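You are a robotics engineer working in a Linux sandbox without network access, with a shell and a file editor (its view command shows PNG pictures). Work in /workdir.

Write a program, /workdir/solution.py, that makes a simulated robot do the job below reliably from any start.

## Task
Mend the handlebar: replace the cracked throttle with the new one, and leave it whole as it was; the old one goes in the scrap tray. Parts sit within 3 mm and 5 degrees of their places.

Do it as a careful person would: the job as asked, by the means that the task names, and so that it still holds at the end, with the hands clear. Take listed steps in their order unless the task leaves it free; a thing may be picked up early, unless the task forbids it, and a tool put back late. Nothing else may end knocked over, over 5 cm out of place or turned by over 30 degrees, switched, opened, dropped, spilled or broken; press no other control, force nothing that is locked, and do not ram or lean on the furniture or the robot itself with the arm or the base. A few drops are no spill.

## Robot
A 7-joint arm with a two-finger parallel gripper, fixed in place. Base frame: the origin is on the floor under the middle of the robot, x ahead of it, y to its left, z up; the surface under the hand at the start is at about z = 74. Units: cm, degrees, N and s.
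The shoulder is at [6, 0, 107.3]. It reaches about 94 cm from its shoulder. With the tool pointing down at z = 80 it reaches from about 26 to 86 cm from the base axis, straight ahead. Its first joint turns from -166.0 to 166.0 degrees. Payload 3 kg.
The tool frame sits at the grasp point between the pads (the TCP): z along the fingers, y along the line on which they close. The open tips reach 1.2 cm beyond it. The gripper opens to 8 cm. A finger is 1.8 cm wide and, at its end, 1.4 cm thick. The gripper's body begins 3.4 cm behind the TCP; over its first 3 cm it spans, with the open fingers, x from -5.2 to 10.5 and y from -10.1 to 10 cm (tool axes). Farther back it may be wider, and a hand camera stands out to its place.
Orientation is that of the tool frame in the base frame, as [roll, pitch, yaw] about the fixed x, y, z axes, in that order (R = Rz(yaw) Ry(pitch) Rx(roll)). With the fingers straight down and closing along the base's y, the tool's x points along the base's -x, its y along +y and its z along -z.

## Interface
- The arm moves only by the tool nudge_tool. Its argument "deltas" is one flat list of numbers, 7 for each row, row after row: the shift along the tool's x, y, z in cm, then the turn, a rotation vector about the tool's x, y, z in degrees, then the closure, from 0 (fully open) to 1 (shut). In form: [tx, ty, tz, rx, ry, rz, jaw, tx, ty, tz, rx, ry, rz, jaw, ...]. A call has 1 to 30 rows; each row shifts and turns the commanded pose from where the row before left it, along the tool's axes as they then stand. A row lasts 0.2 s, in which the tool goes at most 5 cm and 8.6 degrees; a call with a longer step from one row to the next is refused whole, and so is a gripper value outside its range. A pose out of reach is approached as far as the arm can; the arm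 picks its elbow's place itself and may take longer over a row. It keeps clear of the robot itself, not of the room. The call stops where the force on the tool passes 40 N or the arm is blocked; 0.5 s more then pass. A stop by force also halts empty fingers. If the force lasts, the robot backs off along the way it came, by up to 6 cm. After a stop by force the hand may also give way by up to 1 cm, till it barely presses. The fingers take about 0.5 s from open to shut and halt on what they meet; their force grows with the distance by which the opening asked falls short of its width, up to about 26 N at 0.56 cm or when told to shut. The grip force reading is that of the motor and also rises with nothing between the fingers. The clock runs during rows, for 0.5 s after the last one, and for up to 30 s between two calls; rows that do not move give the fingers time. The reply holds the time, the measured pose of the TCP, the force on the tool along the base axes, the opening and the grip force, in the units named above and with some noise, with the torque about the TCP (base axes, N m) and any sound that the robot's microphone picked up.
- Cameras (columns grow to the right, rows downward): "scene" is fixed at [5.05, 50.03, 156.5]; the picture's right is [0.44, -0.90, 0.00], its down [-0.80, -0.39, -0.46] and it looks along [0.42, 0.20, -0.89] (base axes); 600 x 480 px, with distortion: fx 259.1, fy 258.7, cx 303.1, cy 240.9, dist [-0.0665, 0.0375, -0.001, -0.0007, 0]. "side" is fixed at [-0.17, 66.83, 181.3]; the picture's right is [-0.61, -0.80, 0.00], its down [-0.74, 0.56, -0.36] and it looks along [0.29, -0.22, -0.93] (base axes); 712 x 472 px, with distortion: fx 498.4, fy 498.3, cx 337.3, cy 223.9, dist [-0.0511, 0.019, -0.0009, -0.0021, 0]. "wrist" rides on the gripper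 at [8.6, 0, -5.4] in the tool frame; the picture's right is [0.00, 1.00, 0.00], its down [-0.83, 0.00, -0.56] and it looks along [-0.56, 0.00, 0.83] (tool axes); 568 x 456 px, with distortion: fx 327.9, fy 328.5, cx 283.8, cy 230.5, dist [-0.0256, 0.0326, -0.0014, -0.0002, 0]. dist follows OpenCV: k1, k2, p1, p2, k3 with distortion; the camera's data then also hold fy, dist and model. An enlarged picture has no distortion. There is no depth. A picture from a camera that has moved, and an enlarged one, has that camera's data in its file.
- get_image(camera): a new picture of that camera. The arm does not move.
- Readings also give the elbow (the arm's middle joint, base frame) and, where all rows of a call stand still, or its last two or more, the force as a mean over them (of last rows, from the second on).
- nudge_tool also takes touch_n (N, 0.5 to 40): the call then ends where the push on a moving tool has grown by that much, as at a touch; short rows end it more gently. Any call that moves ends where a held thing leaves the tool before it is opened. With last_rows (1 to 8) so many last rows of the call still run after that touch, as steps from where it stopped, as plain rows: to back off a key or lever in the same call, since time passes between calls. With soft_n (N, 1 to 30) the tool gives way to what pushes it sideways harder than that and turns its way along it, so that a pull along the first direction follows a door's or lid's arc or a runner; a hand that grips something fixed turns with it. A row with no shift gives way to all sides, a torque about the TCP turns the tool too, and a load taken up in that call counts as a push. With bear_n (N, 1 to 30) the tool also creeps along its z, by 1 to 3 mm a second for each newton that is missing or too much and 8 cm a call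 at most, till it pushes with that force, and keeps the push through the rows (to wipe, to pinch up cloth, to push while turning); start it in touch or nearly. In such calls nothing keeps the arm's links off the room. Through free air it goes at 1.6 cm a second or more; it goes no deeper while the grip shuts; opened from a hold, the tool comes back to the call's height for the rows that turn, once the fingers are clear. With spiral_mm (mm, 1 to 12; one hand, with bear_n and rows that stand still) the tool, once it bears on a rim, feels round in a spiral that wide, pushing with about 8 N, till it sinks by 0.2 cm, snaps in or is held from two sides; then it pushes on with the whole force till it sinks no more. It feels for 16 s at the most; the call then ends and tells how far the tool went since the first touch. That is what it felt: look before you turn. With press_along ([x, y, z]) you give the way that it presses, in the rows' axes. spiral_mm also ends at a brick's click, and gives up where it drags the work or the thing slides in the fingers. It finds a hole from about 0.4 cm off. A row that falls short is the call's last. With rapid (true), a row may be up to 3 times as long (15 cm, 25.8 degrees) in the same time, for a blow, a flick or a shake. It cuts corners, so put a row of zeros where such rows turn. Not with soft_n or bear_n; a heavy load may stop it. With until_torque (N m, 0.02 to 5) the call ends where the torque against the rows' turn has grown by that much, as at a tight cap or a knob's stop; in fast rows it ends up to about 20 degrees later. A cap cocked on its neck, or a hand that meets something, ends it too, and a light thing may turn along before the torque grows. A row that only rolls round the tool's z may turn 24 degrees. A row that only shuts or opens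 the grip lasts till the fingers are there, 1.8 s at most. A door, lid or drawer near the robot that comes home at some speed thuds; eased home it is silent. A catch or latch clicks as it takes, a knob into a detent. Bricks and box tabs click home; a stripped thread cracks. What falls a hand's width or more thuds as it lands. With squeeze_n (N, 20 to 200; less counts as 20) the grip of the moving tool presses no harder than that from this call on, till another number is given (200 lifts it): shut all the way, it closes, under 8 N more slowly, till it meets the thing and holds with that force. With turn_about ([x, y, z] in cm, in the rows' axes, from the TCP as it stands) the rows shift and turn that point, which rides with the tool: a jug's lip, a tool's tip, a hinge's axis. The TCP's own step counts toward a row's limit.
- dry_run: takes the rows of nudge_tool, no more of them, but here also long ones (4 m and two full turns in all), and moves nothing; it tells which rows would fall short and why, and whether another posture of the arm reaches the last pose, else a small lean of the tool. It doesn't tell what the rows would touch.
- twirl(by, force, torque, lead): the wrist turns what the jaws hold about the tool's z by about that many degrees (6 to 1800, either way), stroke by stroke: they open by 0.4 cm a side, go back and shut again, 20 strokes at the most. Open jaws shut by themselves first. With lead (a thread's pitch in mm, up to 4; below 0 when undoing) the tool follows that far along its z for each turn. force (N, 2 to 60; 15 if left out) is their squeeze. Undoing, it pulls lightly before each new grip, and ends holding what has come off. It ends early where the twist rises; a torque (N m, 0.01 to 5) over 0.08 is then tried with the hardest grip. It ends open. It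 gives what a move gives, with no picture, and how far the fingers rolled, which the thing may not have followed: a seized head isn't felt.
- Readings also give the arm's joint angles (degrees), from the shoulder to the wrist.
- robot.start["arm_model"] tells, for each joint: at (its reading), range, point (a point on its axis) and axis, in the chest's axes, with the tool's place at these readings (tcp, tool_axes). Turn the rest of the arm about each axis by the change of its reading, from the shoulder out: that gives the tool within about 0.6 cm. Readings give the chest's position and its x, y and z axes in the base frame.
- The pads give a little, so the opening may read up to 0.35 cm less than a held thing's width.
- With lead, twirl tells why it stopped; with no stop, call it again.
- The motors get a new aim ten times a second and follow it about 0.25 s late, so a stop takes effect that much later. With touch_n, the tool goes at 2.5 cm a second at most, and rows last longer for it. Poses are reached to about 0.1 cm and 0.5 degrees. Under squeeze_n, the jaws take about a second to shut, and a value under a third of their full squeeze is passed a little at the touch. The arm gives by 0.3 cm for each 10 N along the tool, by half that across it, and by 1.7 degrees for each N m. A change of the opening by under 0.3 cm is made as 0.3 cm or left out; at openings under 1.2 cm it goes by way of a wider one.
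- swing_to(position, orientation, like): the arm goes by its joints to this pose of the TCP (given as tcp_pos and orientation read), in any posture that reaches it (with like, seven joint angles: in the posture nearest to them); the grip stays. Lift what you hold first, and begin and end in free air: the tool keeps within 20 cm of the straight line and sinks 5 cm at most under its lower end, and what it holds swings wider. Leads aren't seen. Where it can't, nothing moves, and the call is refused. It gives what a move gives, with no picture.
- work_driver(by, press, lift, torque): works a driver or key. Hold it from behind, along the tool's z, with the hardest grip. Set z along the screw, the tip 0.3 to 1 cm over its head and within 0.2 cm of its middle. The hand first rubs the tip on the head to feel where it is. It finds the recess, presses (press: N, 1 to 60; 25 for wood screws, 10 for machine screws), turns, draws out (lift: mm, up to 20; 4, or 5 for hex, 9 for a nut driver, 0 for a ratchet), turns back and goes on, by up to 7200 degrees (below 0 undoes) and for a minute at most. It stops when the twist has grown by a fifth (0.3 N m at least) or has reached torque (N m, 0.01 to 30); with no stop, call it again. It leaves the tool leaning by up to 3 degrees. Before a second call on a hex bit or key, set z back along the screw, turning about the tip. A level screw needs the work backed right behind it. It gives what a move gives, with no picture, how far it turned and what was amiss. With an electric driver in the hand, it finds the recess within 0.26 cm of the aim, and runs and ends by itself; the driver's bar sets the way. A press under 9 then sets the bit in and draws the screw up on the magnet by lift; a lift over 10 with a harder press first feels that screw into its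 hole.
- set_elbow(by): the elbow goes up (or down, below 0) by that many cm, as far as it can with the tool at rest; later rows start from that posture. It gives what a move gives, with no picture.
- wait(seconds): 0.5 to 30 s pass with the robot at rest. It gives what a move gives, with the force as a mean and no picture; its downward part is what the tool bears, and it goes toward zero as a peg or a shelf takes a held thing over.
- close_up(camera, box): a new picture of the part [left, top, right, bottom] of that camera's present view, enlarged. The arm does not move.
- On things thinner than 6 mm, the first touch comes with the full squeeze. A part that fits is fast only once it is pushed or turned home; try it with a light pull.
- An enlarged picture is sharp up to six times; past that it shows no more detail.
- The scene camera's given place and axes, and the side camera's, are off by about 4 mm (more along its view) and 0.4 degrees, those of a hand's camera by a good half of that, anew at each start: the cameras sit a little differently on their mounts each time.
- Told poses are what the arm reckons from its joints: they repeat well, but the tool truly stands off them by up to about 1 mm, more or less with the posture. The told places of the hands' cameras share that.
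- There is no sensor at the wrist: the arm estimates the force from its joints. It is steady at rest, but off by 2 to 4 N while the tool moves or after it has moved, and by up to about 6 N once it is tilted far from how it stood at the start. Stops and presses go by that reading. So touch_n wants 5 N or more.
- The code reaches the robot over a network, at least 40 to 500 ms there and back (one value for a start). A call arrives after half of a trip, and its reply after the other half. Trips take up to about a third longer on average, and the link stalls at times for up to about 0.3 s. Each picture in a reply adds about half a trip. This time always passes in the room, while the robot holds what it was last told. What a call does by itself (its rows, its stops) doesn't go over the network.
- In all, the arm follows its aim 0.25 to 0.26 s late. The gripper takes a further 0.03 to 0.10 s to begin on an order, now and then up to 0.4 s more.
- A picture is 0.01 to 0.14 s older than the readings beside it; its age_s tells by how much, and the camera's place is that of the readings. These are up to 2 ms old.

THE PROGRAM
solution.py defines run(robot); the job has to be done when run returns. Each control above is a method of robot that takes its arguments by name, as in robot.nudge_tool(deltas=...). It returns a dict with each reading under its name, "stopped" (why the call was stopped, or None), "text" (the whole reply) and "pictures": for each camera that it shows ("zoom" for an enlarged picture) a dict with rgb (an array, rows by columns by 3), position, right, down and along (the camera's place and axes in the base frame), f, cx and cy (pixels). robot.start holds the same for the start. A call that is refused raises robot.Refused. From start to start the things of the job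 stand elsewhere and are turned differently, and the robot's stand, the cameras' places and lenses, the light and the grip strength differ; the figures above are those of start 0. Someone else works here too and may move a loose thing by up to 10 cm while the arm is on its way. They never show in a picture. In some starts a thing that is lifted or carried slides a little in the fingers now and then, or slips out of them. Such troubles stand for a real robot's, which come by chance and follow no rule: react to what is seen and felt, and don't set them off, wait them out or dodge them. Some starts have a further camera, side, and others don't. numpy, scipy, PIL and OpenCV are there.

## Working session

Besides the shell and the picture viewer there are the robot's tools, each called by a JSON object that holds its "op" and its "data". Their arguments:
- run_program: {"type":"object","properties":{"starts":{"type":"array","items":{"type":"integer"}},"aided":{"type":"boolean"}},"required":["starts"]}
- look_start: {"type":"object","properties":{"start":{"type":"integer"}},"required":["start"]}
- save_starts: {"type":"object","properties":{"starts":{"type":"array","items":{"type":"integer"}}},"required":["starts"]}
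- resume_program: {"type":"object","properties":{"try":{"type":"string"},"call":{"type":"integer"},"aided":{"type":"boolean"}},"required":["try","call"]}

Start 0 reads:
time_s: 0.0
tcp_pos: [37.21, 37.64, 112.73]
orientation: [180.0, 0.0, 180.0]
force: [0.0, 0.0, 0.0]
moment: [0.0, 0.0, 0.0]
opening: 8.0
grasp_force: 0.0
joint angles: [49.1, -12.2, 1.1, 123.9, 0.3, 68.4, 50.1]
elbow: [6.78, 1.11, 139.9]
chest position: [0.0, -0.01, 107.3]
chest axes: [[1.0, 0.0, 0.0], [0.0, 1.0, 0.0], [0.0, 0.0, 1.0]]
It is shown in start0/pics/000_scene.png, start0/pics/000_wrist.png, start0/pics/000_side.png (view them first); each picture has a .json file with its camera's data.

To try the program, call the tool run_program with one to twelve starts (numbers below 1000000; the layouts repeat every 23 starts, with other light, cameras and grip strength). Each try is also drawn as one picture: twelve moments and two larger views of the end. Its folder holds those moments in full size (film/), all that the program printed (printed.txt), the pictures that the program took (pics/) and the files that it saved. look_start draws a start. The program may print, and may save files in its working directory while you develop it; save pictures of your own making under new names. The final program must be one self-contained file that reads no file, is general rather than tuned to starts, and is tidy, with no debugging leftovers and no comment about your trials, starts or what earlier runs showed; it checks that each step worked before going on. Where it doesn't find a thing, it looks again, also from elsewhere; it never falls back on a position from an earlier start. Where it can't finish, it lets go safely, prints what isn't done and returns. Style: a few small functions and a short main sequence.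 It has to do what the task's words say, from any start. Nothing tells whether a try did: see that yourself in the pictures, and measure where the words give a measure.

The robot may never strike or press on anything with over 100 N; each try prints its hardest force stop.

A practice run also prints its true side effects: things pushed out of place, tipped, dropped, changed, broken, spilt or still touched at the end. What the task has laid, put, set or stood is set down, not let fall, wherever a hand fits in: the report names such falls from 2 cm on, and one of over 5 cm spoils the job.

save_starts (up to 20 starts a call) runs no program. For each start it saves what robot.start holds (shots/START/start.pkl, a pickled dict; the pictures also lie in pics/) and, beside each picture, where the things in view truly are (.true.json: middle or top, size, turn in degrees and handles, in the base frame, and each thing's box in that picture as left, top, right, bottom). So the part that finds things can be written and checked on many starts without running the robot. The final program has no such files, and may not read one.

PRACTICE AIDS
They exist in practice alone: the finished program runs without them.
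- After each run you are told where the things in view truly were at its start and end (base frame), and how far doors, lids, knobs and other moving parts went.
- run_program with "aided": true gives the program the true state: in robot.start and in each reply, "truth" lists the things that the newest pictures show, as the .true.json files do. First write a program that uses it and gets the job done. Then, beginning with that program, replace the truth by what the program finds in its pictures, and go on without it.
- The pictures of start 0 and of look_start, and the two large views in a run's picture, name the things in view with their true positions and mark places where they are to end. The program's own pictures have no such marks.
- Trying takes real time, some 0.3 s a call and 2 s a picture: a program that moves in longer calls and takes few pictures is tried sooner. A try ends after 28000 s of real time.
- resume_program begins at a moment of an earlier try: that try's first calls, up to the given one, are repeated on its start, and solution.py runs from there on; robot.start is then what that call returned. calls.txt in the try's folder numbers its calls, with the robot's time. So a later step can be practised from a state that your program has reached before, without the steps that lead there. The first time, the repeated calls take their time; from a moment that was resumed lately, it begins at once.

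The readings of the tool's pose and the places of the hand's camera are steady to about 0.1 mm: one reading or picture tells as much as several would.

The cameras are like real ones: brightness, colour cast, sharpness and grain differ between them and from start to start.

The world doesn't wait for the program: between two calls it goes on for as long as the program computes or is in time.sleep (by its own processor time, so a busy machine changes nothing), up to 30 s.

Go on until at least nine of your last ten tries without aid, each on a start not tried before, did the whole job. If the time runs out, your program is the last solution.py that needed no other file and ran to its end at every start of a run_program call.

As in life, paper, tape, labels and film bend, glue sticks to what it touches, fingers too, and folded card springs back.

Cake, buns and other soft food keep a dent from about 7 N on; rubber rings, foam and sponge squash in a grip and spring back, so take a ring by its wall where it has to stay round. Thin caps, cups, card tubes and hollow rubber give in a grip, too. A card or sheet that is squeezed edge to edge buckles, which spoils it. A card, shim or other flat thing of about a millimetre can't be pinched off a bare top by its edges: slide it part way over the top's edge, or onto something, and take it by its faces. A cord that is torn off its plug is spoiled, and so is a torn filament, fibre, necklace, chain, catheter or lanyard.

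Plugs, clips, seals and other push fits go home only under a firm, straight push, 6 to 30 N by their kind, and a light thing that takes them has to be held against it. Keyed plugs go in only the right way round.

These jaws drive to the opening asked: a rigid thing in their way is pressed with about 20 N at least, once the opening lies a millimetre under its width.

```bash
cd /workdir; ls -laR . | head -50; cat start0/pics/*.json
```

```text
.:
total 16
drwxr-xr-x  4 agent agent 4096 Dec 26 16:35 .
drwxr-xr-x 22 root  root  4096 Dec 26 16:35 ..
drwxr-xr-x  2 agent agent 4096 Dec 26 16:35 pics
drwxr-xr-x  3 agent agent 4096 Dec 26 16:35 start0

./pics:
total 8
drwxr-xr-x 2 agent agent 4096 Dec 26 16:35 .
drwxr-xr-x 4 agent agent 4096 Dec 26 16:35 ..

./start0:
total 12
drwxr-xr-x 3 agent agent 4096 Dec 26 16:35 .
drwxr-xr-x 4 agent agent 4096 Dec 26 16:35 ..
drwxr-xr-x 2 agent agent 4096 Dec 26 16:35 pics

./start0/pics:
total 1224
drwxr-xr-x 2 agent agent   4096 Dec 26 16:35 .
drwxr-xr-x 3 agent agent   4096 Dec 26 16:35 ..
-rw-r--r-- 1 agent agent    272 Jan  1  1970 000_scene.json
-rw-r--r-- 1 agent agent 415881 Jan  1  1970 000_scene.png
-rw-r--r-- 1 agent agent    273 Jan  1  1970 000_side.json
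-rw-r--r-- 1 agent agent 474990 Jan  1  1970 000_side.png
-rw-r--r-- 1 agent agent    268 Jan  1  1970 000_wrist.json
-rw-r--r-- 1 agent agent 338571 Jan  1  1970 000_wrist.png
{"position": [5.05, 50.03, 156.5], "right": [0.4374, -0.8992, 0.0], "down": [-0.7971, -0.3877, -0.463], "along": [0.4163, 0.2025, -0.8864], "f": 259.1, "cx": 303.1, "cy": 240.9, "fy": 258.7, "dist": [-0.0665, 0.0375, -0.001, -0.0007, 0], "model": "radial", "age_s": 0.125}{"position": [-0.17, 66.83, 181.3], "right": [-0.6055, -0.7958, 0.0], "down": [-0.7426, 0.565, -0.3596], "along": [0.2862, -0.2178, -0.9331], "f": 498.4, "cx": 337.3, "cy": 223.9, "fy": 498.3, "dist": [-0.0511, 0.019, -0.0009, -0.0021, 0], "model": "radial", "age_s": 0.12}{"position": [28.67, 37.6, 118.21], "right": [-0.0001, 1.0, 0.0002], "down": [0.827, -0.0, 0.5623], "along": [0.5623, 0.0002, -0.827], "f": 327.9, "cx": 283.8, "cy": 230.5, "fy": 328.5, "dist": [-0.0256, 0.0326, -0.0014, -0.0002, 0], "model": "radial", "age_s": 0.118}
```

View /workdir/start0/pics/000_scene.png

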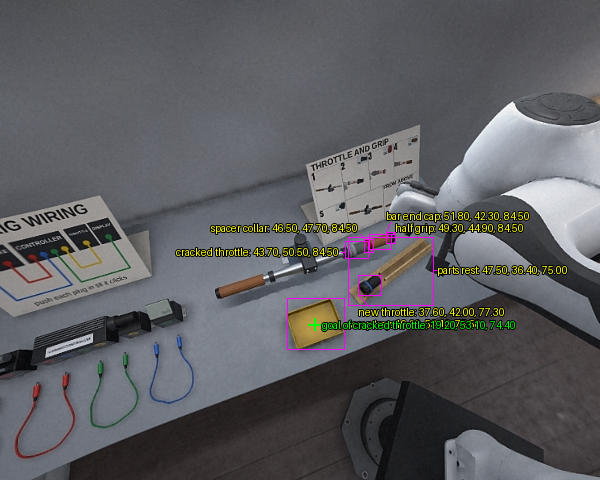

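View /workdir/start0/pics/000_wrist.png

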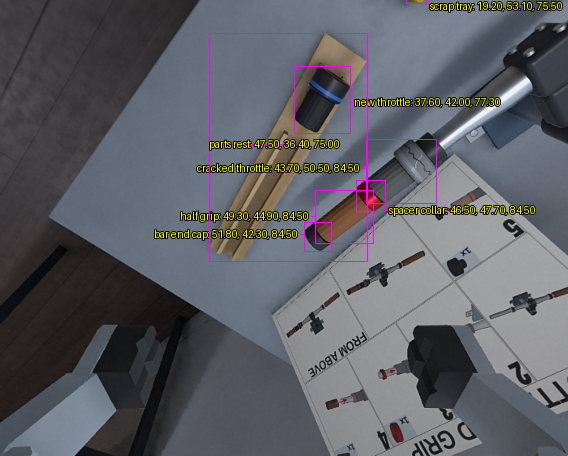

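View /workdir/start0/pics/000_side.png

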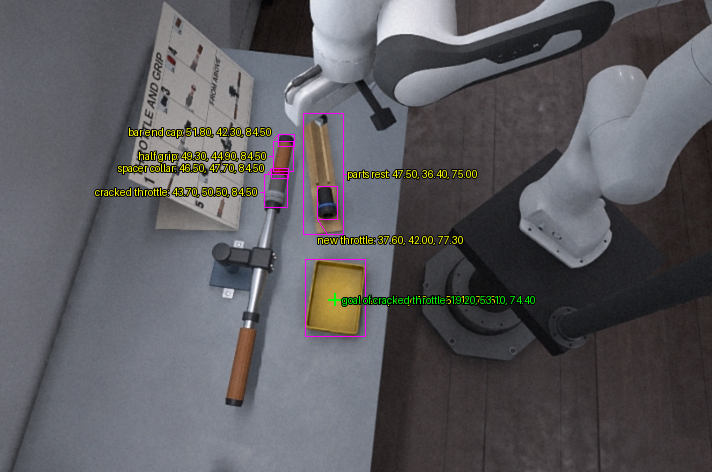

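{"op": "save_starts", "data": {"starts": [0,1,2,3,4,5,6,7,8,9,10,11,12,13,14,15,16,17,18,19]}}

```text
shots/0: start.pkl, pics/000_scene.true.json, pics/000_wrist.true.json, pics/000_side.true.json
shots/1: start.pkl, pics/000_scene.true.json, pics/000_wrist.true.json, pics/000_side.true.json
shots/2: start.pkl, pics/000_scene.true.json, pics/000_wrist.true.json, pics/000_side.true.json
shots/3: start.pkl, pics/000_scene.true.json, pics/000_wrist.true.json, pics/000_side.true.json
shots/4: start.pkl, pics/000_scene.true.json, pics/000_wrist.true.json, pics/000_side.true.json
shots/5: start.pkl, pics/000_scene.true.json, pics/000_wrist.true.json, pics/000_side.true.json
shots/6: start.pkl, pics/000_scene.true.json, pics/000_wrist.true.json, pics/000_side.true.json
shots/7: start.pkl, pics/000_scene.true.json, pics/000_wrist.true.json, pics/000_side.true.json
shots/8: start.pkl, pics/000_scene.true.json, pics/000_wrist.true.json, pics/000_side.true.json
shots/9: start.pkl, pics/000_scene.true.json, pics/000_wrist.true.json, pics/000_side.true.json
shots/10: start.pkl, pics/000_scene.true.json, pics/000_wrist.true.json, pics/000_side.true.json
shots/11: start.pkl, pics/000_scene.true.json, pics/000_wrist.true.json, pics/000_side.true.json
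shots/12: start.pkl, pics/000_scene.true.json, pics/000_wrist.true.json, pics/000_side.true.json
shots/13: start.pkl, pics/000_scene.true.json, pics/000_wrist.true.json, pics/000_side.true.json
shots/14: start.pkl, pics/000_scene.true.json, pics/000_wrist.true.json, pics/000_side.true.json
shots/15: start.pkl, pics/000_scene.true.json, pics/000_wrist.true.json, pics/000_side.true.json
shots/16: start.pkl, pics/000_scene.true.json, pics/000_wrist.true.json, pics/000_side.true.json
shots/17: start.pkl, pics/000_scene.true.json, pics/000_wrist.true.json, pics/000_side.true.json
shots/18: start.pkl, pics/000_scene.true.json, pics/000_wrist.true.json, pics/000_side.true.json
shots/19: start.pkl, pics/000_scene.true.json, pics/000_wrist.true.json, pics/000_side.true.json
```

```bash
cd /workdir; ls -R shots | head -40; nproc; free -g; python3 -c "import cv2,scipy,numpy;print(cv2.__version__,scipy.__version__,numpy.__version__)"; python3 --version; pip list 2>/dev/null
```

```text
shots:
0
1
10
11
12
13
14
15
16
17
18
19
2
3
4
5
6
7
8
9

shots/0:
pics
start.pkl

shots/0/pics:
000_scene.json
000_scene.png
000_scene.true.json
000_side.json
000_side.png
000_side.true.json
000_wrist.json
000_wrist.png
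000_wrist.true.json

shots/1:
pics
start.pkl
2
               total        used        free      shared  buff/cache   available
Mem:               3           0           3           0           0           3
Swap:              0           0           0
4.12.0 1.16.1 2.3.5
Python 3.13.15
```

{"op": "save_starts", "data": {"starts": [20,21,22,23,24,25,26,27,28,29,30,31,32,33,34,35,36,37,38,39]}}

```text
shots/20: start.pkl, pics/000_scene.true.json, pics/000_wrist.true.json, pics/000_side.true.json
shots/21: start.pkl, pics/000_scene.true.json, pics/000_wrist.true.json, pics/000_side.true.json
shots/22: start.pkl, pics/000_scene.true.json, pics/000_wrist.true.json, pics/000_side.true.json
shots/23: start.pkl, pics/000_scene.true.json, pics/000_wrist.true.json, pics/000_side.true.json
shots/24: start.pkl, pics/000_scene.true.json, pics/000_wrist.true.json, pics/000_side.true.json
shots/25: start.pkl, pics/000_scene.true.json, pics/000_wrist.true.json, pics/000_side.true.json
shots/26: start.pkl, pics/000_scene.true.json, pics/000_wrist.true.json, pics/000_side.true.json
shots/27: start.pkl, pics/000_scene.true.json, pics/000_wrist.true.json, pics/000_side.true.json
shots/28: start.pkl, pics/000_scene.true.json, pics/000_wrist.true.json, pics/000_side.true.json
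shots/29: start.pkl, pics/000_scene.true.json, pics/000_wrist.true.json, pics/000_side.true.json
shots/30: start.pkl, pics/000_scene.true.json, pics/000_wrist.true.json, pics/000_side.true.json
shots/31: start.pkl, pics/000_scene.true.json, pics/000_wrist.true.json, pics/000_side.true.json
shots/32: start.pkl, pics/000_scene.true.json, pics/000_wrist.true.json, pics/000_side.true.json
shots/33: start.pkl, pics/000_scene.true.json, pics/000_wrist.true.json, pics/000_side.true.json
shots/34: start.pkl, pics/000_scene.true.json, pics/000_wrist.true.json, pics/000_side.true.json
shots/35: start.pkl, pics/000_scene.true.json, pics/000_wrist.true.json, pics/000_side.true.json
shots/36: start.pkl, pics/000_scene.true.json, pics/000_wrist.true.json, pics/000_side.true.json
shots/37: start.pkl, pics/000_scene.true.json, pics/000_wrist.true.json, pics/000_side.true.json
shots/38: start.pkl, pics/000_scene.true.json, pics/000_wrist.true.json, pics/000_side.true.json
shots/39: start.pkl, pics/000_scene.true.json, pics/000_wrist.true.json, pics/000_side.true.json
```

```bash
cd /workdir; cat shots/0/pics/*.true.json; echo; python3 -c "
import pickle
s=pickle.load(open('shots/0/start.pkl','rb'))
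for k,v in s.items():
    if k=='pictures':
        for c,p in v.items(): print(c,{a:(b if a!='rgb' else b.shape) for a,b in p.items()})
    else: print(k,v)
"
```

```text
{"time_s": 0.0, "things": [{"name": "new throttle", "centre": [37.6, 42.0, 77.3], "size": [4.4, 4.4, 6.4], "yaw": -29.0, "tilt": 90, "foot_top_z": [75.1, 79.6], "box": [358, 275, 381, 295]}, {"name": "spacer collar", "centre": [46.5, 47.7, 84.5], "size": [3.6, 3.6, 1.4], "yaw": 45.0, "tilt": 90, "foot_top_z": [82.7, 86.3], "box": [364, 239, 373, 252]}, {"name": "half grip", "centre": [49.3, 44.9, 84.5], "size": [3.2, 3.2, 6.6], "yaw": 135.0, "tilt": 90, "foot_top_z": [82.9, 86.1], "box": [369, 234, 391, 249]}, {"name": "bar end cap", "centre": [51.8, 42.3, 84.5], "size": [3.4, 3.4, 2.8], "yaw": 135.0, "tilt": 90, "foot_top_z": [82.8, 86.2], "box": [386, 232, 395, 243]}, {"name": "cracked throttle", "centre": [43.7, 50.5, 84.5], "size": [4.4, 4.4, 6.4], "yaw": -45.0, "tilt": 90, "foot_top_z": [82.3, 86.7], "box": [345, 241, 368, 258]}, {"name": "scrap tray", "top": [19.2, 53.1, 74.4], "size": [13.8, 9.8], "yaw": -45.0}, {"name": "parts rest", "centre": [47.5, 36.4, 75.0], "size": [35.0, 6.0, 2.0], "yaw": -29.0, "tilt": 0, "foot_top_z": [74.0, 76.0], "box": [348, 237, 433, 305]}, {"name": "scrap tray", "centre": [19.2, 53.1, 75.5], "size": [15.0, 11.0, 3.0], "yaw": -45.0, "tilt": 0, "foot_top_z": [74.0, 77.0], "box": [287, 298, 344, 349]}]}{"time_s": 0.0, "things": [{"name": "new throttle", "centre": [37.6, 42.0, 77.3], "size": [4.4, 4.4, 6.4], "yaw": -29.0, "tilt": 90, "foot_top_z": [75.1, 79.6], "box": [317, 186, 337, 219]}, {"name": "spacer collar", "centre": [46.5, 47.7, 84.5], "size": [3.6, 3.6, 1.4], "yaw": 45.0, "tilt": 90, "foot_top_z": [82.7, 86.3], "box": [271, 168, 288, 178]}, {"name": "half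 grip", "centre": [49.3, 44.9, 84.5], "size": [3.2, 3.2, 6.6], "yaw": 135.0, "tilt": 90, "foot_top_z": [82.9, 86.1], "box": [273, 141, 293, 171]}, {"name": "bar end cap", "centre": [51.8, 42.3, 84.5], "size": [3.4, 3.4, 2.8], "yaw": 135.0, "tilt": 90, "foot_top_z": [82.8, 86.2], "box": [278, 134, 294, 146]}, {"name": "cracked throttle", "centre": [43.7, 50.5, 84.5], "size": [4.4, 4.4, 6.4], "yaw": -45.0, "tilt": 90, "foot_top_z": [82.3, 86.7], "box": [264, 174, 287, 207]}, {"name": "scrap tray", "top": [19.2, 53.1, 74.4], "size": [13.8, 9.8], "yaw": -45.0}, {"name": "parts rest", "centre": [47.5, 36.4, 75.0], "size": [35.0, 6.0, 2.0], "yaw": -29.0, "tilt": 0, "foot_top_z": [74.0, 76.0], "box": [303, 113, 343, 234]}, {"name": "scrap tray", "centre": [19.2, 53.1, 75.5], "size": [15.0, 11.0, 3.0], "yaw": -45.0, "tilt": 0, "foot_top_z": [74.0, 77.0], "box": [305, 259, 365, 336]}]}{"time_s": 0.0, "things": [{"name": "new throttle", "centre": [37.6, 42.0, 77.3], "size": [4.4, 4.4, 6.4], "yaw": -29.0, "tilt": 90, "foot_top_z": [75.1, 79.6], "box": [294, 66, 350, 133]}, {"name": "spacer collar", "centre": [46.5, 47.7, 84.5], "size": [3.6, 3.6, 1.4], "yaw": 45.0, "tilt": 90, "foot_top_z": [82.7, 86.3], "box": [356, 180, 385, 211]}, {"name": "half grip", "centre": [49.3, 44.9, 84.5], "size": [3.2, 3.2, 6.6], "yaw": 135.0, "tilt": 90, "foot_top_z": [82.9, 86.1], "box": [315, 190, 373, 243]}, {"name": "bar end cap", "centre": [51.8, 42.3, 84.5], "size": [3.4, 3.4, 2.8], "yaw": 135.0, "tilt": 90, "foot_top_z": [82.8, 86.2], "box": [304, 222, 331, 251]}, {"name": "cracked throttle", "centre": [43.7, 50.5, 84.5], "size": [4.4, 4.4, 6.4], "yaw": -45.0, "tilt": 90, "foot_top_z": [82.3, 86.7], "box": [366, 139, 436, 203]}, {"name": "scrap tray", "top": [19.2, 53.1, 74.4], "size": [13.8, 9.8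], "yaw": -45.0}, {"name": "parts rest", "centre": [47.5, 36.4, 75.0], "size": [35.0, 6.0, 2.0], "yaw": -29.0, "tilt": 0, "foot_top_z": [74.0, 76.0], "box": [209, 33, 367, 261]}, {"name": "scrap tray", "centre": [19.2, 53.1, 75.5], "size": [15.0, 11.0, 3.0], "yaw": -45.0, "tilt": 0, "foot_top_z": [74.0, 77.0], "box": [406, -2, 426, 3]}]}
stopped None
text time_s: 0.0
tcp_pos: [37.21, 37.64, 112.73]
orientation: [180.0, 0.0, 180.0]
force: [0.0, 0.0, 0.0]
moment: [0.0, 0.0, 0.0]
opening: 8.0
grasp_force: 0.0
joint angles: [49.1, -12.2, 1.1, 123.9, 0.3, 68.4, 50.1]
elbow: [6.78, 1.11, 139.9]
chest position: [0.0, -0.01, 107.3]
chest axes: [[1.0, 0.0, 0.0], [0.0, 1.0, 0.0], [0.0, 0.0, 1.0]]
time_s 0.0
tcp_pos [37.21, 37.64, 112.73]
orientation [180.0, 0.0, 180.0]
force [0.0, 0.0, 0.0]
moment [0.0, 0.0, 0.0]
opening 8.0
grasp_force 0.0
joint angles [49.1, -12.2, 1.1, 123.9, 0.3, 68.4, 50.1]
elbow [6.78, 1.11, 139.9]
chest position [0.0, -0.01, 107.3]
chest axes [[1.0, 0.0, 0.0], [0.0, 1.0, 0.0], [0.0, 0.0, 1.0]]
scene {'position': array([  5.05,  50.03, 156.5 ]), 'right': array([ 0.4374, -0.8992,  0.    ]), 'down': array([-0.7971, -0.3877, -0.463 ]), 'along': array([ 0.4163,  0.2025, -0.8864]), 'f': 259.1, 'cx': 303.1, 'cy': 240.9, 'fy': 258.7, 'dist': array([-0.0665,  0.0375, -0.001 , -0.0007,  0.    ]), 'model': 'radial', 'age_s': 0.125, 'rgb': (480, 600, 3)}
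wrist {'position': array([ 28.67,  37.6 , 118.21]), 'right': array([-1.e-04,  1.e+00,  2.e-04]), 'down': array([ 0.827 , -0.    ,  0.5623]), 'along': array([ 5.623e-01,  2.000e-04, -8.270e-01]), 'f': 327.9, 'cx': 283.8, 'cy': 230.5, 'fy': 328.5, 'dist': array([-0.0256,  0.0326, -0.0014, -0.0002,  0.    ]), 'model': 'radial', 'age_s': 0.118, 'rgb': (456, 568, 3)}
side {'position': array([-1.700e-01,  6.683e+01,  1.813e+02]), 'right': array([-0.6055, -0.7958,  0.    ]), 'down': array([-0.7426,  0.565 , -0.3596]), 'along': array([ 0.2862, -0.2178, -0.9331]), 'f': 498.4, 'cx': 337.3, 'cy': 223.9, 'fy': 498.3, 'dist': array([-0.0511,  0.019 , -0.0009, -0.0021,  0.    ]), 'model': 'radial', 'age_s': 0.12, 'rgb': (472, 712, 3)}
arm_model {'at': [49.14, -12.23, 1.11, 123.85, 0.25, 68.39, 50.14], 'range': [[-164.0, 164.0], [-99.0, 99.0], [-164.0, 164.0], [6.0, 174.0], [-164.0, 164.0], [-33.0, 179.0], [-209.0, 119.0]], 'point': [[6.0, 0.0, 0.0], [6.0, 0.0, 0.0], [1.62, -5.06, 30.88], [6.77, 1.14, 32.63], [31.58, 30.9, 26.15], [31.58, 30.9, 26.15], [37.22, 37.65, 15.45]], 'axis': [[0.0, 0.0, 1.0], [-0.7563, 0.6542, 0.0], [-0.1386, -0.1602, 0.9773], [-0.7686, 0.6397, -0.0041], [0.5959, 0.7135, -0.3685], [-0.7676, 0.641, 0.0], [-0.0001, -0.0002, -1.0]], 'slides': [False, False, False, False, False, False, False], 'tcp': [37.21, 37.65, 5.45], 'tool_axes': [[-1.0, 0.0, 0.0001], [0.0, 1.0, -0.0002], [-0.0001, -0.0002, -1.0]]}
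```

```bash
cd /workdir; cat > tab.py <<'E'
import json,pickle,glob
import numpy as np
for i in range(40):
    s=pickle.load(open(f'shots/{i}/start.pkl','rb'))
    T={}
    for f in glob.glob(f'shots/{i}/pics/*.true.json'):
        for t in json.load(open(f))['things']:
            if 'centre' in t: T[t['name']]=t
    print(i,'tcp',s['tcp_pos'],s['orientation'],s['joint angles'],list(s['pictures']), s['chest position'])
    for k,t in sorted(T.items()): print('    ',k,t['centre'],t['size'],t['yaw'],t['tilt'])
E
python3 tab.py | head -200
```

```text
0 tcp [37.21, 37.64, 112.73] [180.0, 0.0, 180.0] [49.1, -12.2, 1.1, 123.9, 0.3, 68.4, 50.1] ['scene', 'wrist', 'side'] [0.0, -0.01, 107.3]
     bar end cap [51.8, 42.3, 84.5] [3.4, 3.4, 2.8] 135.0 90
     cracked throttle [43.7, 50.5, 84.5] [4.4, 4.4, 6.4] -45.0 90
     half grip [49.3, 44.9, 84.5] [3.2, 3.2, 6.6] 135.0 90
     new throttle [37.6, 42.0, 77.3] [4.4, 4.4, 6.4] -29.0 90
     parts rest [47.5, 36.4, 75.0] [35.0, 6.0, 2.0] -29.0 0
     scrap tray [19.2, 53.1, 75.5] [15.0, 11.0, 3.0] -45.0 0
     spacer collar [46.5, 47.7, 84.5] [3.6, 3.6, 1.4] 45.0 90
1 tcp [21.41, -39.57, 114.78] [-179.9, -0.1, -179.9] [-66.5, -24.2, -1.9, 132.2, -0.9, 72.0, -68.0] ['scene', 'wrist', 'side'] [0.02, 0.0, 107.29]
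     bar end cap [45.9, -55.4, 84.5] [3.4, 3.4, 2.8] 45.0 90
     cracked throttle [54.0, -47.2, 84.5] [4.4, 4.4, 6.4] -135.0 90
     half grip [48.4, -52.9, 84.5] [3.2, 3.2, 6.6] 45.0 90
     new throttle [48.9, -31.3, 77.3] [4.4, 4.4, 6.4] -128.0 90
     parts rest [41.9, -40.1, 75.0] [35.0, 6.0, 2.0] -128.0 0
     spacer collar [51.2, -50.0, 84.5] [3.6, 3.6, 1.4] -45.0 90
2 tcp [20.02, 38.08, 106.6] [180.0, 0.0, -180.0] [68.5, -24.4, 1.2, 144.6, 0.6, 59.8, 69.3] ['scene', 'wrist', 'side'] [0.01, 0.01, 107.29]
     bar end cap [58.9, 21.1, 84.5] [3.4, 3.4, 2.8] 135.0 90
     cracked throttle [50.8, 29.3, 84.5] [4.4, 4.4, 6.4] -45.0 90
     half grip [56.4, 23.6, 84.5] [3.2, 3.2, 6.6] 135.0 90
     new throttle [45.9, 16.9, 77.3] [4.4, 4.4, 6.4] -65.0 90
     spacer collar [53.6, 26.5, 84.5] [3.6, 3.6, 1.4] 45.0 90
3 tcp [40.74, -1.12, 114.09] [-180.0, 0.0, 180.0] [0.2, -38.6, -1.7, 144.1, -1.1, 74.4, -0.8] ['scene', 'wrist', 'side'] [0.0, -0.01, 107.29]
     bar end cap [69.5, 38.8, 84.5] [3.4, 3.4, 2.8] 135.0 90
     cracked throttle [61.4, 46.9, 84.5] [4.4, 4.4, 6.4] -45.0 90
     half grip [67.0, 41.3, 84.5] [3.2, 3.2, 6.6] 135.0 90
     new throttle [59.1, 37.4, 77.3] [4.4, 4.4, 6.4] -37.0 90
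     spacer collar [64.2, 44.2, 84.5] [3.6, 3.6, 1.4] 45.0 90
4 tcp [41.89, -16.04, 111.39] [180.0, 0.0, 180.0] [-22.4, -29.1, -1.5, 141.3, -0.8, 67.9, -23.4] ['scene', 'wrist', 'side'] [0.01, 0.0, 107.32]
     bar end cap [49.4, -58.9, 84.5] [3.4, 3.4, 2.8] 45.0 90
     cracked throttle [57.5, -50.8, 84.5] [4.4, 4.4, 6.4] -135.0 90
     half grip [51.9, -56.4, 84.5] [3.2, 3.2, 6.6] 45.0 90
     new throttle [51.5, -41.4, 77.3] [4.4, 4.4, 6.4] -122.0 90
     scrap tray [60.2, -26.2, 75.5] [15.0, 11.0, 3.0] -135.0 0
     spacer collar [54.8, -53.6, 84.5] [3.6, 3.6, 1.4] -45.0 90
5 tcp [39.89, 27.67, 105.55] [179.9, 0.1, 179.9] [37.1, -18.0, 2.0, 140.5, 0.8, 57.4, 38.7] ['scene', 'wrist', 'side'] [0.01, 0.0, 107.31]
     bar end cap [71.6, -1.7, 84.5] [3.4, 3.4, 2.8] 90.0 90
     cracked throttle [71.6, 9.8, 84.5] [4.4, 4.4, 6.4] -90.0 90
     half grip [71.6, 1.9, 84.5] [3.2, 3.2, 6.6] 90.0 90
     new throttle [54.9, 15.0, 77.3] [4.4, 4.4, 6.4] -99.0 90
     parts rest [53.1, 3.8, 75.0] [35.0, 6.0, 2.0] -99.0 0
     scrap tray [69.6, 14.9, 75.5] [15.0, 11.0, 3.0] -116.0 0
     spacer collar [71.6, 5.9, 84.5] [3.6, 3.6, 1.4] 0.0 90
6 tcp [27.38, 40.04, 113.46] [180.0, 0.0, -180.0] [73.0, -18.9, -10.0, 129.1, -3.4, 69.6, 64.8] ['scene', 'wrist', 'side'] [-0.0, -0.0, 107.31]
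     bar end cap [51.8, 42.3, 84.5] [3.4, 3.4, 2.8] 135.0 90
     cracked throttle [43.7, 50.5, 84.5] [4.4, 4.4, 6.4] -45.0 90
     half grip [49.3, 44.9, 84.5] [3.2, 3.2, 6.6] 135.0 90
     new throttle [36.7, 46.2, 77.3] [4.4, 4.4, 6.4] -29.0 90
     parts rest [46.5, 40.7, 75.0] [35.0, 6.0, 2.0] -29.0 0
     scrap tray [19.2, 53.1, 75.5] [15.0, 11.0, 3.0] -45.0 0
     spacer collar [46.5, 47.7, 84.5] [3.6, 3.6, 1.4] 45.0 90
7 tcp [37.78, 41.3, 104.78] [-180.0, 0.0, 180.0] [52.0, -3.1, 0.4, 125.8, 0.0, 57.3, 52.5] ['scene', 'wrist', 'side'] [0.01, 0.02, 107.3]
     bar end cap [62.5, 38.8, 84.5] [3.4, 3.4, 2.8] 135.0 90
     cracked throttle [54.3, 46.9, 84.5] [4.4, 4.4, 6.4] -45.0 90
     half grip [59.9, 41.3, 84.5] [3.2, 3.2, 6.6] 135.0 90
     new throttle [46.9, 44.9, 77.3] [4.4, 4.4, 6.4] -46.0 90
     parts rest [54.8, 36.8, 75.0] [35.0, 6.0, 2.0] -46.0 0
     scrap tray [29.8, 49.6, 75.5] [15.0, 11.0, 3.0] -45.0 0
     spacer collar [57.1, 44.2, 84.5] [3.6, 3.6, 1.4] 45.0 90
8 tcp [43.03, 16.26, 109.85] [180.0, 0.0, -179.9] [22.8, -26.4, 0.8, 141.4, 0.4, 65.0, 23.3] ['scene', 'wrist', 'side'] [0.02, 0.01, 107.3]
     bar end cap [62.5, 38.8, 84.5] [3.4, 3.4, 2.8] 135.0 90
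     cracked throttle [54.3, 46.9, 84.5] [4.4, 4.4, 6.4] -45.0 90
     half grip [59.9, 41.3, 84.5] [3.2, 3.2, 6.6] 135.0 90
     new throttle [37.9, 35.7, 77.3] [4.4, 4.4, 6.4] -40.0 90
     parts rest [46.6, 28.5, 75.0] [35.0, 6.0, 2.0] -40.0 0
     spacer collar [57.1, 44.2, 84.5] [3.6, 3.6, 1.4] 45.0 90
9 tcp [15.99, 36.82, 109.76] [-179.9, 0.1, -179.9] [74.5, -30.7, 0.3, 144.9, 0.1, 65.9, 74.6] ['scene', 'wrist', 'side'] [0.0, 0.01, 107.27]
     bar end cap [58.9, 21.1, 84.5] [3.4, 3.4, 2.8] 135.0 90
     cracked throttle [50.8, 29.3, 84.5] [4.4, 4.4, 6.4] -45.0 90
     half grip [56.4, 23.6, 84.5] [3.2, 3.2, 6.6] 135.0 90
     new throttle [37.3, 17.5, 77.3] [4.4, 4.4, 6.4] -41.0 90
     spacer collar [53.6, 26.5, 84.5] [3.6, 3.6, 1.4] 45.0 90
10 tcp [37.53, -4.29, 110.77] [180.0, 0.0, 179.8] [1.0, -44.4, -7.3, 152.3, -5.4, 71.9, -2.4] ['scene', 'wrist', 'side'] [-0.0, -0.01, 107.29]
     bar end cap [66.0, 35.3, 84.5] [3.4, 3.4, 2.8] 135.0 90
     cracked throttle [57.9, 43.4, 84.5] [4.4, 4.4, 6.4] -45.0 90
     half grip [63.5, 37.8, 84.5] [3.2, 3.2, 6.6] 135.0 90
     new throttle [49.8, 39.7, 77.3] [4.4, 4.4, 6.4] -28.0 90
     spacer collar [60.6, 40.6, 84.5] [3.6, 3.6, 1.4] 45.0 90
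11 tcp [28.25, 39.38, 114.11] [-180.0, 0.0, -179.8] [62.6, -19.0, -1.9, 128.5, -0.6, 70.5, 60.9] ['scene', 'wrist', 'side'] [0.01, 0.01, 107.3]
     bar end cap [66.0, 35.3, 84.5] [3.4, 3.4, 2.8] 135.0 90
     cracked throttle [57.9, 43.4, 84.5] [4.4, 4.4, 6.4] -45.0 90
     half grip [63.5, 37.8, 84.5] [3.2, 3.2, 6.6] 135.0 90
     new throttle [49.3, 40.4, 77.3] [4.4, 4.4, 6.4] -47.0 90
     scrap tray [33.3, 46.0, 75.5] [15.0, 11.0, 3.0] -45.0 0
     spacer collar [60.6, 40.6, 84.5] [3.6, 3.6, 1.4] 45.0 90
12 tcp [50.37, 6.07, 111.19] [-180.0, 0.0, -180.0] [7.0, -19.0, 0.7, 132.9, 0.3, 66.1, 7.6] ['scene', 'wrist', 'side'] [-0.0, -0.02, 107.3]
     bar end cap [51.8, 35.3, 84.5] [3.4, 3.4, 2.8] 135.0 90
     cracked throttle [43.7, 43.4, 84.5] [4.4, 4.4, 6.4] -45.0 90
     half grip [49.3, 37.8, 84.5] [3.2, 3.2, 6.6] 135.0 90
     new throttle [34.6, 36.3, 77.3] [4.4, 4.4, 6.4] -35.0 90
     parts rest [43.9, 29.8, 75.0] [35.0, 6.0, 2.0] -35.0 0
     spacer collar [46.5, 40.6, 84.5] [3.6, 3.6, 1.4] 45.0 90
13 tcp [45.98, 15.82, 115.04] [-180.0, 0.0, 180.0] [19.7, -23.2, 1.6, 131.0, 0.7, 72.3, 21.0] ['scene', 'wrist', 'side'] [-0.02, -0.01, 107.31]
     bar end cap [55.4, 38.8, 84.5] [3.4, 3.4, 2.8] 135.0 90
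     cracked throttle [47.2, 46.9, 84.5] [4.4, 4.4, 6.4] -45.0 90
     half grip [52.9, 41.3, 84.5] [3.2, 3.2, 6.6] 135.0 90
     new throttle [38.5, 41.3, 77.3] [4.4, 4.4, 6.4] -25.0 90
     spacer collar [50.0, 44.2, 84.5] [3.6, 3.6, 1.4] 45.0 90
14 tcp [20.79, 38.95, 108.37] [180.0, 0.0, 180.0] [68.8, -23.4, 0.4, 141.0, 0.2, 62.4, 69.1] ['scene', 'wrist', 'side'] [-0.02, -0.01, 107.29]
     bar end cap [36.7, 56.6, 84.5] [3.4, 3.4, 2.8] 180.0 90
     cracked throttle [25.2, 56.6, 84.5] [4.4, 4.4, 6.4] 0.0 90
     half grip [33.2, 56.6, 84.5] [3.2, 3.2, 6.6] 180.0 90
     new throttle [18.1, 46.4, 77.3] [4.4, 4.4, 6.4] -8.0 90
     parts rest [29.3, 44.8, 75.0] [35.0, 6.0, 2.0] -8.0 0
     scrap tray [23.9, 60.2, 75.5] [15.0, 11.0, 3.0] -25.0 0
     spacer collar [29.2, 56.6, 84.5] [3.6, 3.6, 1.4] 90.0 90
15 tcp [12.11, 39.06, 107.19] [180.0, 0.0, 180.0] [77.3, -26.8, 3.5, 145.6, 1.8, 61.2, 79.5] ['scene', 'wrist', 'side'] [0.0, 0.01, 107.29]
     bar end cap [55.4, 38.8, 84.5] [3.4, 3.4, 2.8] 135.0 90
     cracked throttle [47.2, 46.9, 84.5] [4.4, 4.4, 6.4] -45.0 90
     half grip [52.9, 41.3, 84.5] [3.2, 3.2, 6.6] 135.0 90
     new throttle [35.5, 37.8, 77.3] [4.4, 4.4, 6.4] -36.0 90
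     scrap tray [22.7, 49.6, 75.5] [15.0, 11.0, 3.0] -45.0 0
     spacer collar [50.0, 44.2, 84.5] [3.6, 3.6, 1.4] 45.0 90
16 tcp [45.17, 0.42, 112.95] [-180.0, 0.0, -180.0] [0.0, -29.8, 0.5, 139.5, 0.3, 70.3, 0.4] ['scene', 'wrist', 'side'] [-0.01, -0.01, 107.3]
     bar end cap [66.6, -1.7, 84.5] [3.4, 3.4, 2.8] 90.0 90
     cracked throttle [66.6, 9.8, 84.5] [4.4, 4.4, 6.4] -90.0 90
     half grip [66.6, 1.8, 84.5] [3.2, 3.2, 6.6] 90.0 90
     new throttle [62.4, 8.2, 77.3] [4.4, 4.4, 6.4] -81.0 90
     parts rest [64.3, -3.0, 75.0] [35.0, 6.0, 2.0] -81.0 0
     spacer collar [66.6, 5.9, 84.5] [3.6, 3.6, 1.4] 0.0 90
17 tcp [42.98, 10.9, 106.06] [-180.0, 0.1, -180.0] [15.0, -28.0, 1.4, 148.4, 0.8, 59.5, 15.9] ['scene', 'wrist', 'side'] [-0.0, 0.0, 107.31]
     bar end cap [69.5, 38.8, 84.5] [3.4, 3.4, 2.8] 135.0 90
     cracked throttle [61.4, 46.9, 84.5] [4.4, 4.4, 6.4] -45.0 90
     half grip [67.0, 41.3, 84.5] [3.2, 3.2, 6.6] 135.0 90
     new throttle [51.2, 30.9, 77.3] [4.4, 4.4, 6.4] -51.0 90
     parts rest [58.4, 22.1, 75.0] [35.0, 6.0, 2.0] -51.0 0
     spacer collar [64.2, 44.2, 84.5] [3.6, 3.6, 1.4] 45.0 90
18 tcp [41.98, 24.92, 110.68] [180.0, -0.1, 180.0] [33.8, -20.6, 0.8, 135.0, 0.3, 65.6, 34.4] ['scene', 'wrist', 'side'] [-0.01, 0.0, 107.3]
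     bar end cap [51.8, 35.3, 84.5] [3.4, 3.4, 2.8] 135.0 90
     cracked throttle [43.7, 43.4, 84.5] [4.4, 4.4, 6.4] -45.0 90
     half grip [49.3, 37.8, 84.5] [3.2, 3.2, 6.6] 135.0 90
     new throttle [39.1, 31.4, 77.3] [4.4, 4.4, 6.4] -57.0 90
     parts rest [45.3, 22.0, 75.0] [35.0, 6.0, 2.0] -57.0 0
     spacer collar [46.5, 40.6, 84.5] [3.6, 3.6, 1.4] 45.0 90
19 tcp [37.37, 32.01, 113.98] [-180.0, 0.1, 180.0] [43.7, -19.8, 1.7, 129.5, 0.6, 70.2, 45.1] ['scene', 'wrist', 'side'] [-0.0, -0.01, 107.29]
     bar end cap [71.6, -16.7, 84.5] [3.4, 3.4, 2.8] 90.0 90
     cracked throttle [71.6, -5.2, 84.5] [4.4, 4.4, 6.4] -90.0 90
     half grip [71.6, -13.2, 84.5] [3.2, 3.2, 6.6] 90.0 90
     new throttle [56.8, -6.7, 77.3] [4.4, 4.4, 6.4] -94.0 90
     spacer collar [71.6, -9.1, 84.5] [3.6, 3.6, 1.4] 0.0 90
20 tcp [48.41, 3.21, 104.6] [180.0, 0.0, 180.0] [3.4, -19.5, 0.9, 143.3, 0.3, 56.1, 4.1] ['scene', 'wrist', 'side'] [0.0, -0.01, 107.29]
     bar end cap [69.5, 38.8, 84.5] [3.4, 3.4, 2.8] 135.0 90
     cracked throttle [61.4, 46.9, 84.5] [4.4, 4.4, 6.4] -45.0 90
     half grip [67.0, 41.3, 84.5] [3.2, 3.2, 6.6] 135.0 90
     new throttle [57.2, 34.4, 77.3] [4.4, 4.4, 6.4] -42.0 90
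     parts rest [65.5, 26.8, 75.0] [35.0, 6.0, 2.0] -42.0 0
     spacer collar [64.2, 44.2, 84.5] [3.6, 3.6, 1.4] 45.0 90
21 tcp [40.22, 22.32, 110.6] [180.0, -0.1, 179.9] [32.8, -25.9, 0.3, 139.8, 0.2, 66.2, 33.1] ['scene', 'wrist', 'side'] [0.01, -0.0, 107.3]
     bar end cap [62.5, 38.8, 84.5] [3.4, 3.4, 2.8] 135.0 90
     cracked throttle [54.3, 46.9, 84.5] [4.4, 4.4, 6.4] -45.0 90
     half grip [59.9, 41.3, 84.5] [3.2, 3.2, 6.6] 135.0 90
     new throttle [40.9, 31.2, 77.3] [4.4, 4.4, 6.4] -35.0 90
     parts rest [50.2, 24.7, 75.0] [35.0, 6.0, 2.0] -35.0 0
     spacer collar [57.1, 44.2, 84.5] [3.6, 3.6, 1.4] 45.0 90
22 tcp [53.56, 0.74, 112.54] [-180.0, 0.0, 180.0] [0.5, -14.5, 0.4, 126.5, 0.1, 68.0, 0.8] ['scene', 'wrist', 'side'] [0.0, -0.02, 107.3]
     bar end cap [76.6, -16.7, 84.5] [3.4, 3.4, 2.8] 90.0 90
     cracked throttle [76.6, -5.2, 84.5] [4.4, 4.4, 6.4] -90.0 90
     half grip [76.6, -13.2, 84.5] [3.2, 3.2, 6.6] 90.0 90
     new throttle [69.0, -9.0, 77.3] [4.4, 4.4, 6.4] -105.0 90
     scrap tray [61.1, 14.0, 75.5] [15.0, 11.0, 3.0] -90.0 0
     spacer collar [76.6, -9.1, 84.5] [3.6, 3.6, 1.4] 0.0 90
23 tcp [31.31, 41.74, 110.75] [180.0, 0.0, -180.0] [58.7, -11.7, 0.1, 126.3, 0.0, 65.4, 58.8] ['scene', 'wrist', 'side'] [-0.0, -0.01, 107.3]
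     bar end cap [51.8, 42.3, 84.5] [3.4, 3.4, 2.8] 135.0 90
     cracked throttle [43.7, 50.5, 84.5] [4.4, 4.4, 6.4] -45.0 90
     half grip [49.3, 44.9, 84.5] [3.2, 3.2, 6.6] 135.0 90
     new throttle [37.6, 42.0, 77.3] [4.4, 4.4, 6.4] -29.0 90
     parts rest [47.5, 36.4, 75.0] [35.0, 6.0, 2.0] -29.0 0
     scrap tray [19.2, 53.1, 75.5] [15.0, 11.0, 3.0] -45.0 0
     spacer collar [46.5, 47.7, 84.5] [3.6, 3.6, 1.4] 45.0 90
24 tcp [37.82, -30.34, 106.26] [-180.0, 0.0, -180.0] [6.2, -26.4, -46.4, 138.5, -21.3, 62.1, -26.7] ['scene', 'wrist', 'side'] [-0.0, 0.01, 107.3]
     bar end cap [45.9, -55.4, 84.5] [3.4, 3.4, 2.8] 45.0 90
     cracked throttle [54.0, -47.2, 84.5] [4.4, 4.4, 6.4] -135.0 90
     half grip [48.4, -52.9, 84.5] [3.2, 3.2, 6.6] 45.0 90
     new throttle [48.9, -31.3, 77.3] [4.4, 4.4, 6.4] -128.0 90
     parts rest [41.9, -40.1, 75.0] [35.0, 6.0, 2.0] -128.0 0
     scrap tray [59.7, -48.8, 75.5] [15.0, 11.0, 3.0] -72.0 0
     spacer collar [51.2, -50.0, 84.5] [3.6, 3.6, 1.4] -45.0 90
25 tcp [27.91, 48.55, 112.85] [179.9, 0.0, 179.8] [65.5, -4.7, 0.2, 115.6, 0.1, 69.1, 65.8] ['scene', 'wrist', 'side'] [0.0, 0.0, 107.28]
     bar end cap [58.9, 21.1, 84.5] [3.4, 3.4, 2.8] 135.0 90
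     cracked throttle [50.8, 29.3, 84.5] [4.4, 4.4, 6.4] -45.0 90
     half grip [56.4, 23.6, 84.5] [3.2, 3.2, 6.6] 135.0 90
     new throttle [45.9, 16.9, 77.3] [4.4, 4.4, 6.4] -65.0 90
     spacer collar [53.6, 26.5, 84.5] [3.6, 3.6, 1.4] 45.0 90
26 tcp [40.86, 26.62, 113.43] [180.0, 0.0, 180.0] [36.1, -21.4, 1.1, 131.7, 0.4, 69.6, 37.0] ['scene', 'wrist', 'side'] [-0.01, -0.01, 107.3]
     bar end cap [69.5, 38.8, 84.5] [3.4, 3.4, 2.8] 135.0 90
     cracked throttle [61.4, 46.9, 84.5] [4.4, 4.4, 6.4] -45.0 90
     half grip [67.0, 41.3, 84.5] [3.2, 3.2, 6.6] 135.0 90
     new throttle [59.1, 37.4, 77.3] [4.4, 4.4, 6.4] -37.0 90
     spacer collar [64.2, 44.2, 84.5] [3.6, 3.6, 1.4] 45.0 90
27 tcp [33.9, -34.77, 106.76] [-180.0, 0.0, 180.0] [6.9, -29.7, -53.2, 136.7, -26.0, 64.6, -30.5] ['scene', 'wrist', 'side'] [0.01, 0.0, 107.31]
     bar end cap [49.4, -58.9, 84.5] [3.4, 3.4, 2.8] 45.0 90
     cracked throttle [57.5, -50.8, 84.5] [4.4, 4.4, 6.4] -135.0 90
     half grip [51.9, -56.4, 84.5] [3.2, 3.2, 6.6] 45.0 90
     new throttle [51.5, -41.4, 77.3] [4.4, 4.4, 6.4] -122.0 90
     parts rest [45.5, -50.9, 75.0] [35.0, 6.0, 2.0] -122.0 0
     scrap tray [60.2, -26.2, 75.5] [15.0, 11.0, 3.0] -135.0 0
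     spacer collar [54.8, -53.6, 84.5] [3.6, 3.6, 1.4] -45.0 90
28 tcp [38.11, -26.93, 109.67] [180.0, 0.0, -179.9] [-9.0, -26.9, -28.0, 138.9, -13.5, 65.8, -28.8] ['scene', 'wrist', 'side'] [-0.01, -0.0, 107.28]
     bar end cap [71.6, -1.7, 84.5] [3.4, 3.4, 2.8] 90.0 90
     cracked throttle [71.6, 9.8, 84.5] [4.4, 4.4, 6.4] -90.0 90
     half grip [71.6, 1.8, 84.5] [3.2, 3.2, 6.6] 90.0 90Exception ignored on flushing sys.stdout:
BrokenPipeError: [Errno 32] Broken pipe
```

```bash
cd /workdir; cat > mont.py <<'E'
import sys,cv2,numpy as np
def mont(files,out,cols=3,w=600,labels=None):
    ims=[]
    for k,f in enumerate(files):
        im=cv2.imread(f) if isinstance(f,str) else f
        if im is None: im=np.zeros((480,600,3),np.uint8)
        h=int(w*0.8)
        s=min(w/im.shape[1],h/im.shape[0])
        im=cv2.resize(im,None,fx=s,fy=s,interpolation=cv2.INTER_AREA if s<1 else cv2.INTER_CUBIC)
        c=np.zeros((h,w,3),np.uint8); c[:im.shape[0],:im.shape[1]]=im[:h,:w]
        cv2.putText(c,labels[k] if labels else (f[-32:] if isinstance(f,str) else str(k)),(4,14),0,0.5,(0,255,255),1)
        ims.append(c)
    while len(ims)%cols: ims.append(np.zeros_like(ims[0]))
    cv2.imwrite(out,np.vstack([np.hstack(ims[i:i+cols]) for i in range(0,len(ims),cols)]))
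if __name__=='__main__':
    mont(sys.argv[4:],sys.argv[1],int(sys.argv[2]),int(sys.argv[3]))
E
python3 mont.py pics/m1.png 4 500 shots/{0..11}/pics/000_scene.png; python3 mont.py pics/m2.png 4 500 shots/{12..23}/pics/000_scene.png
```

```text
(no output)
```

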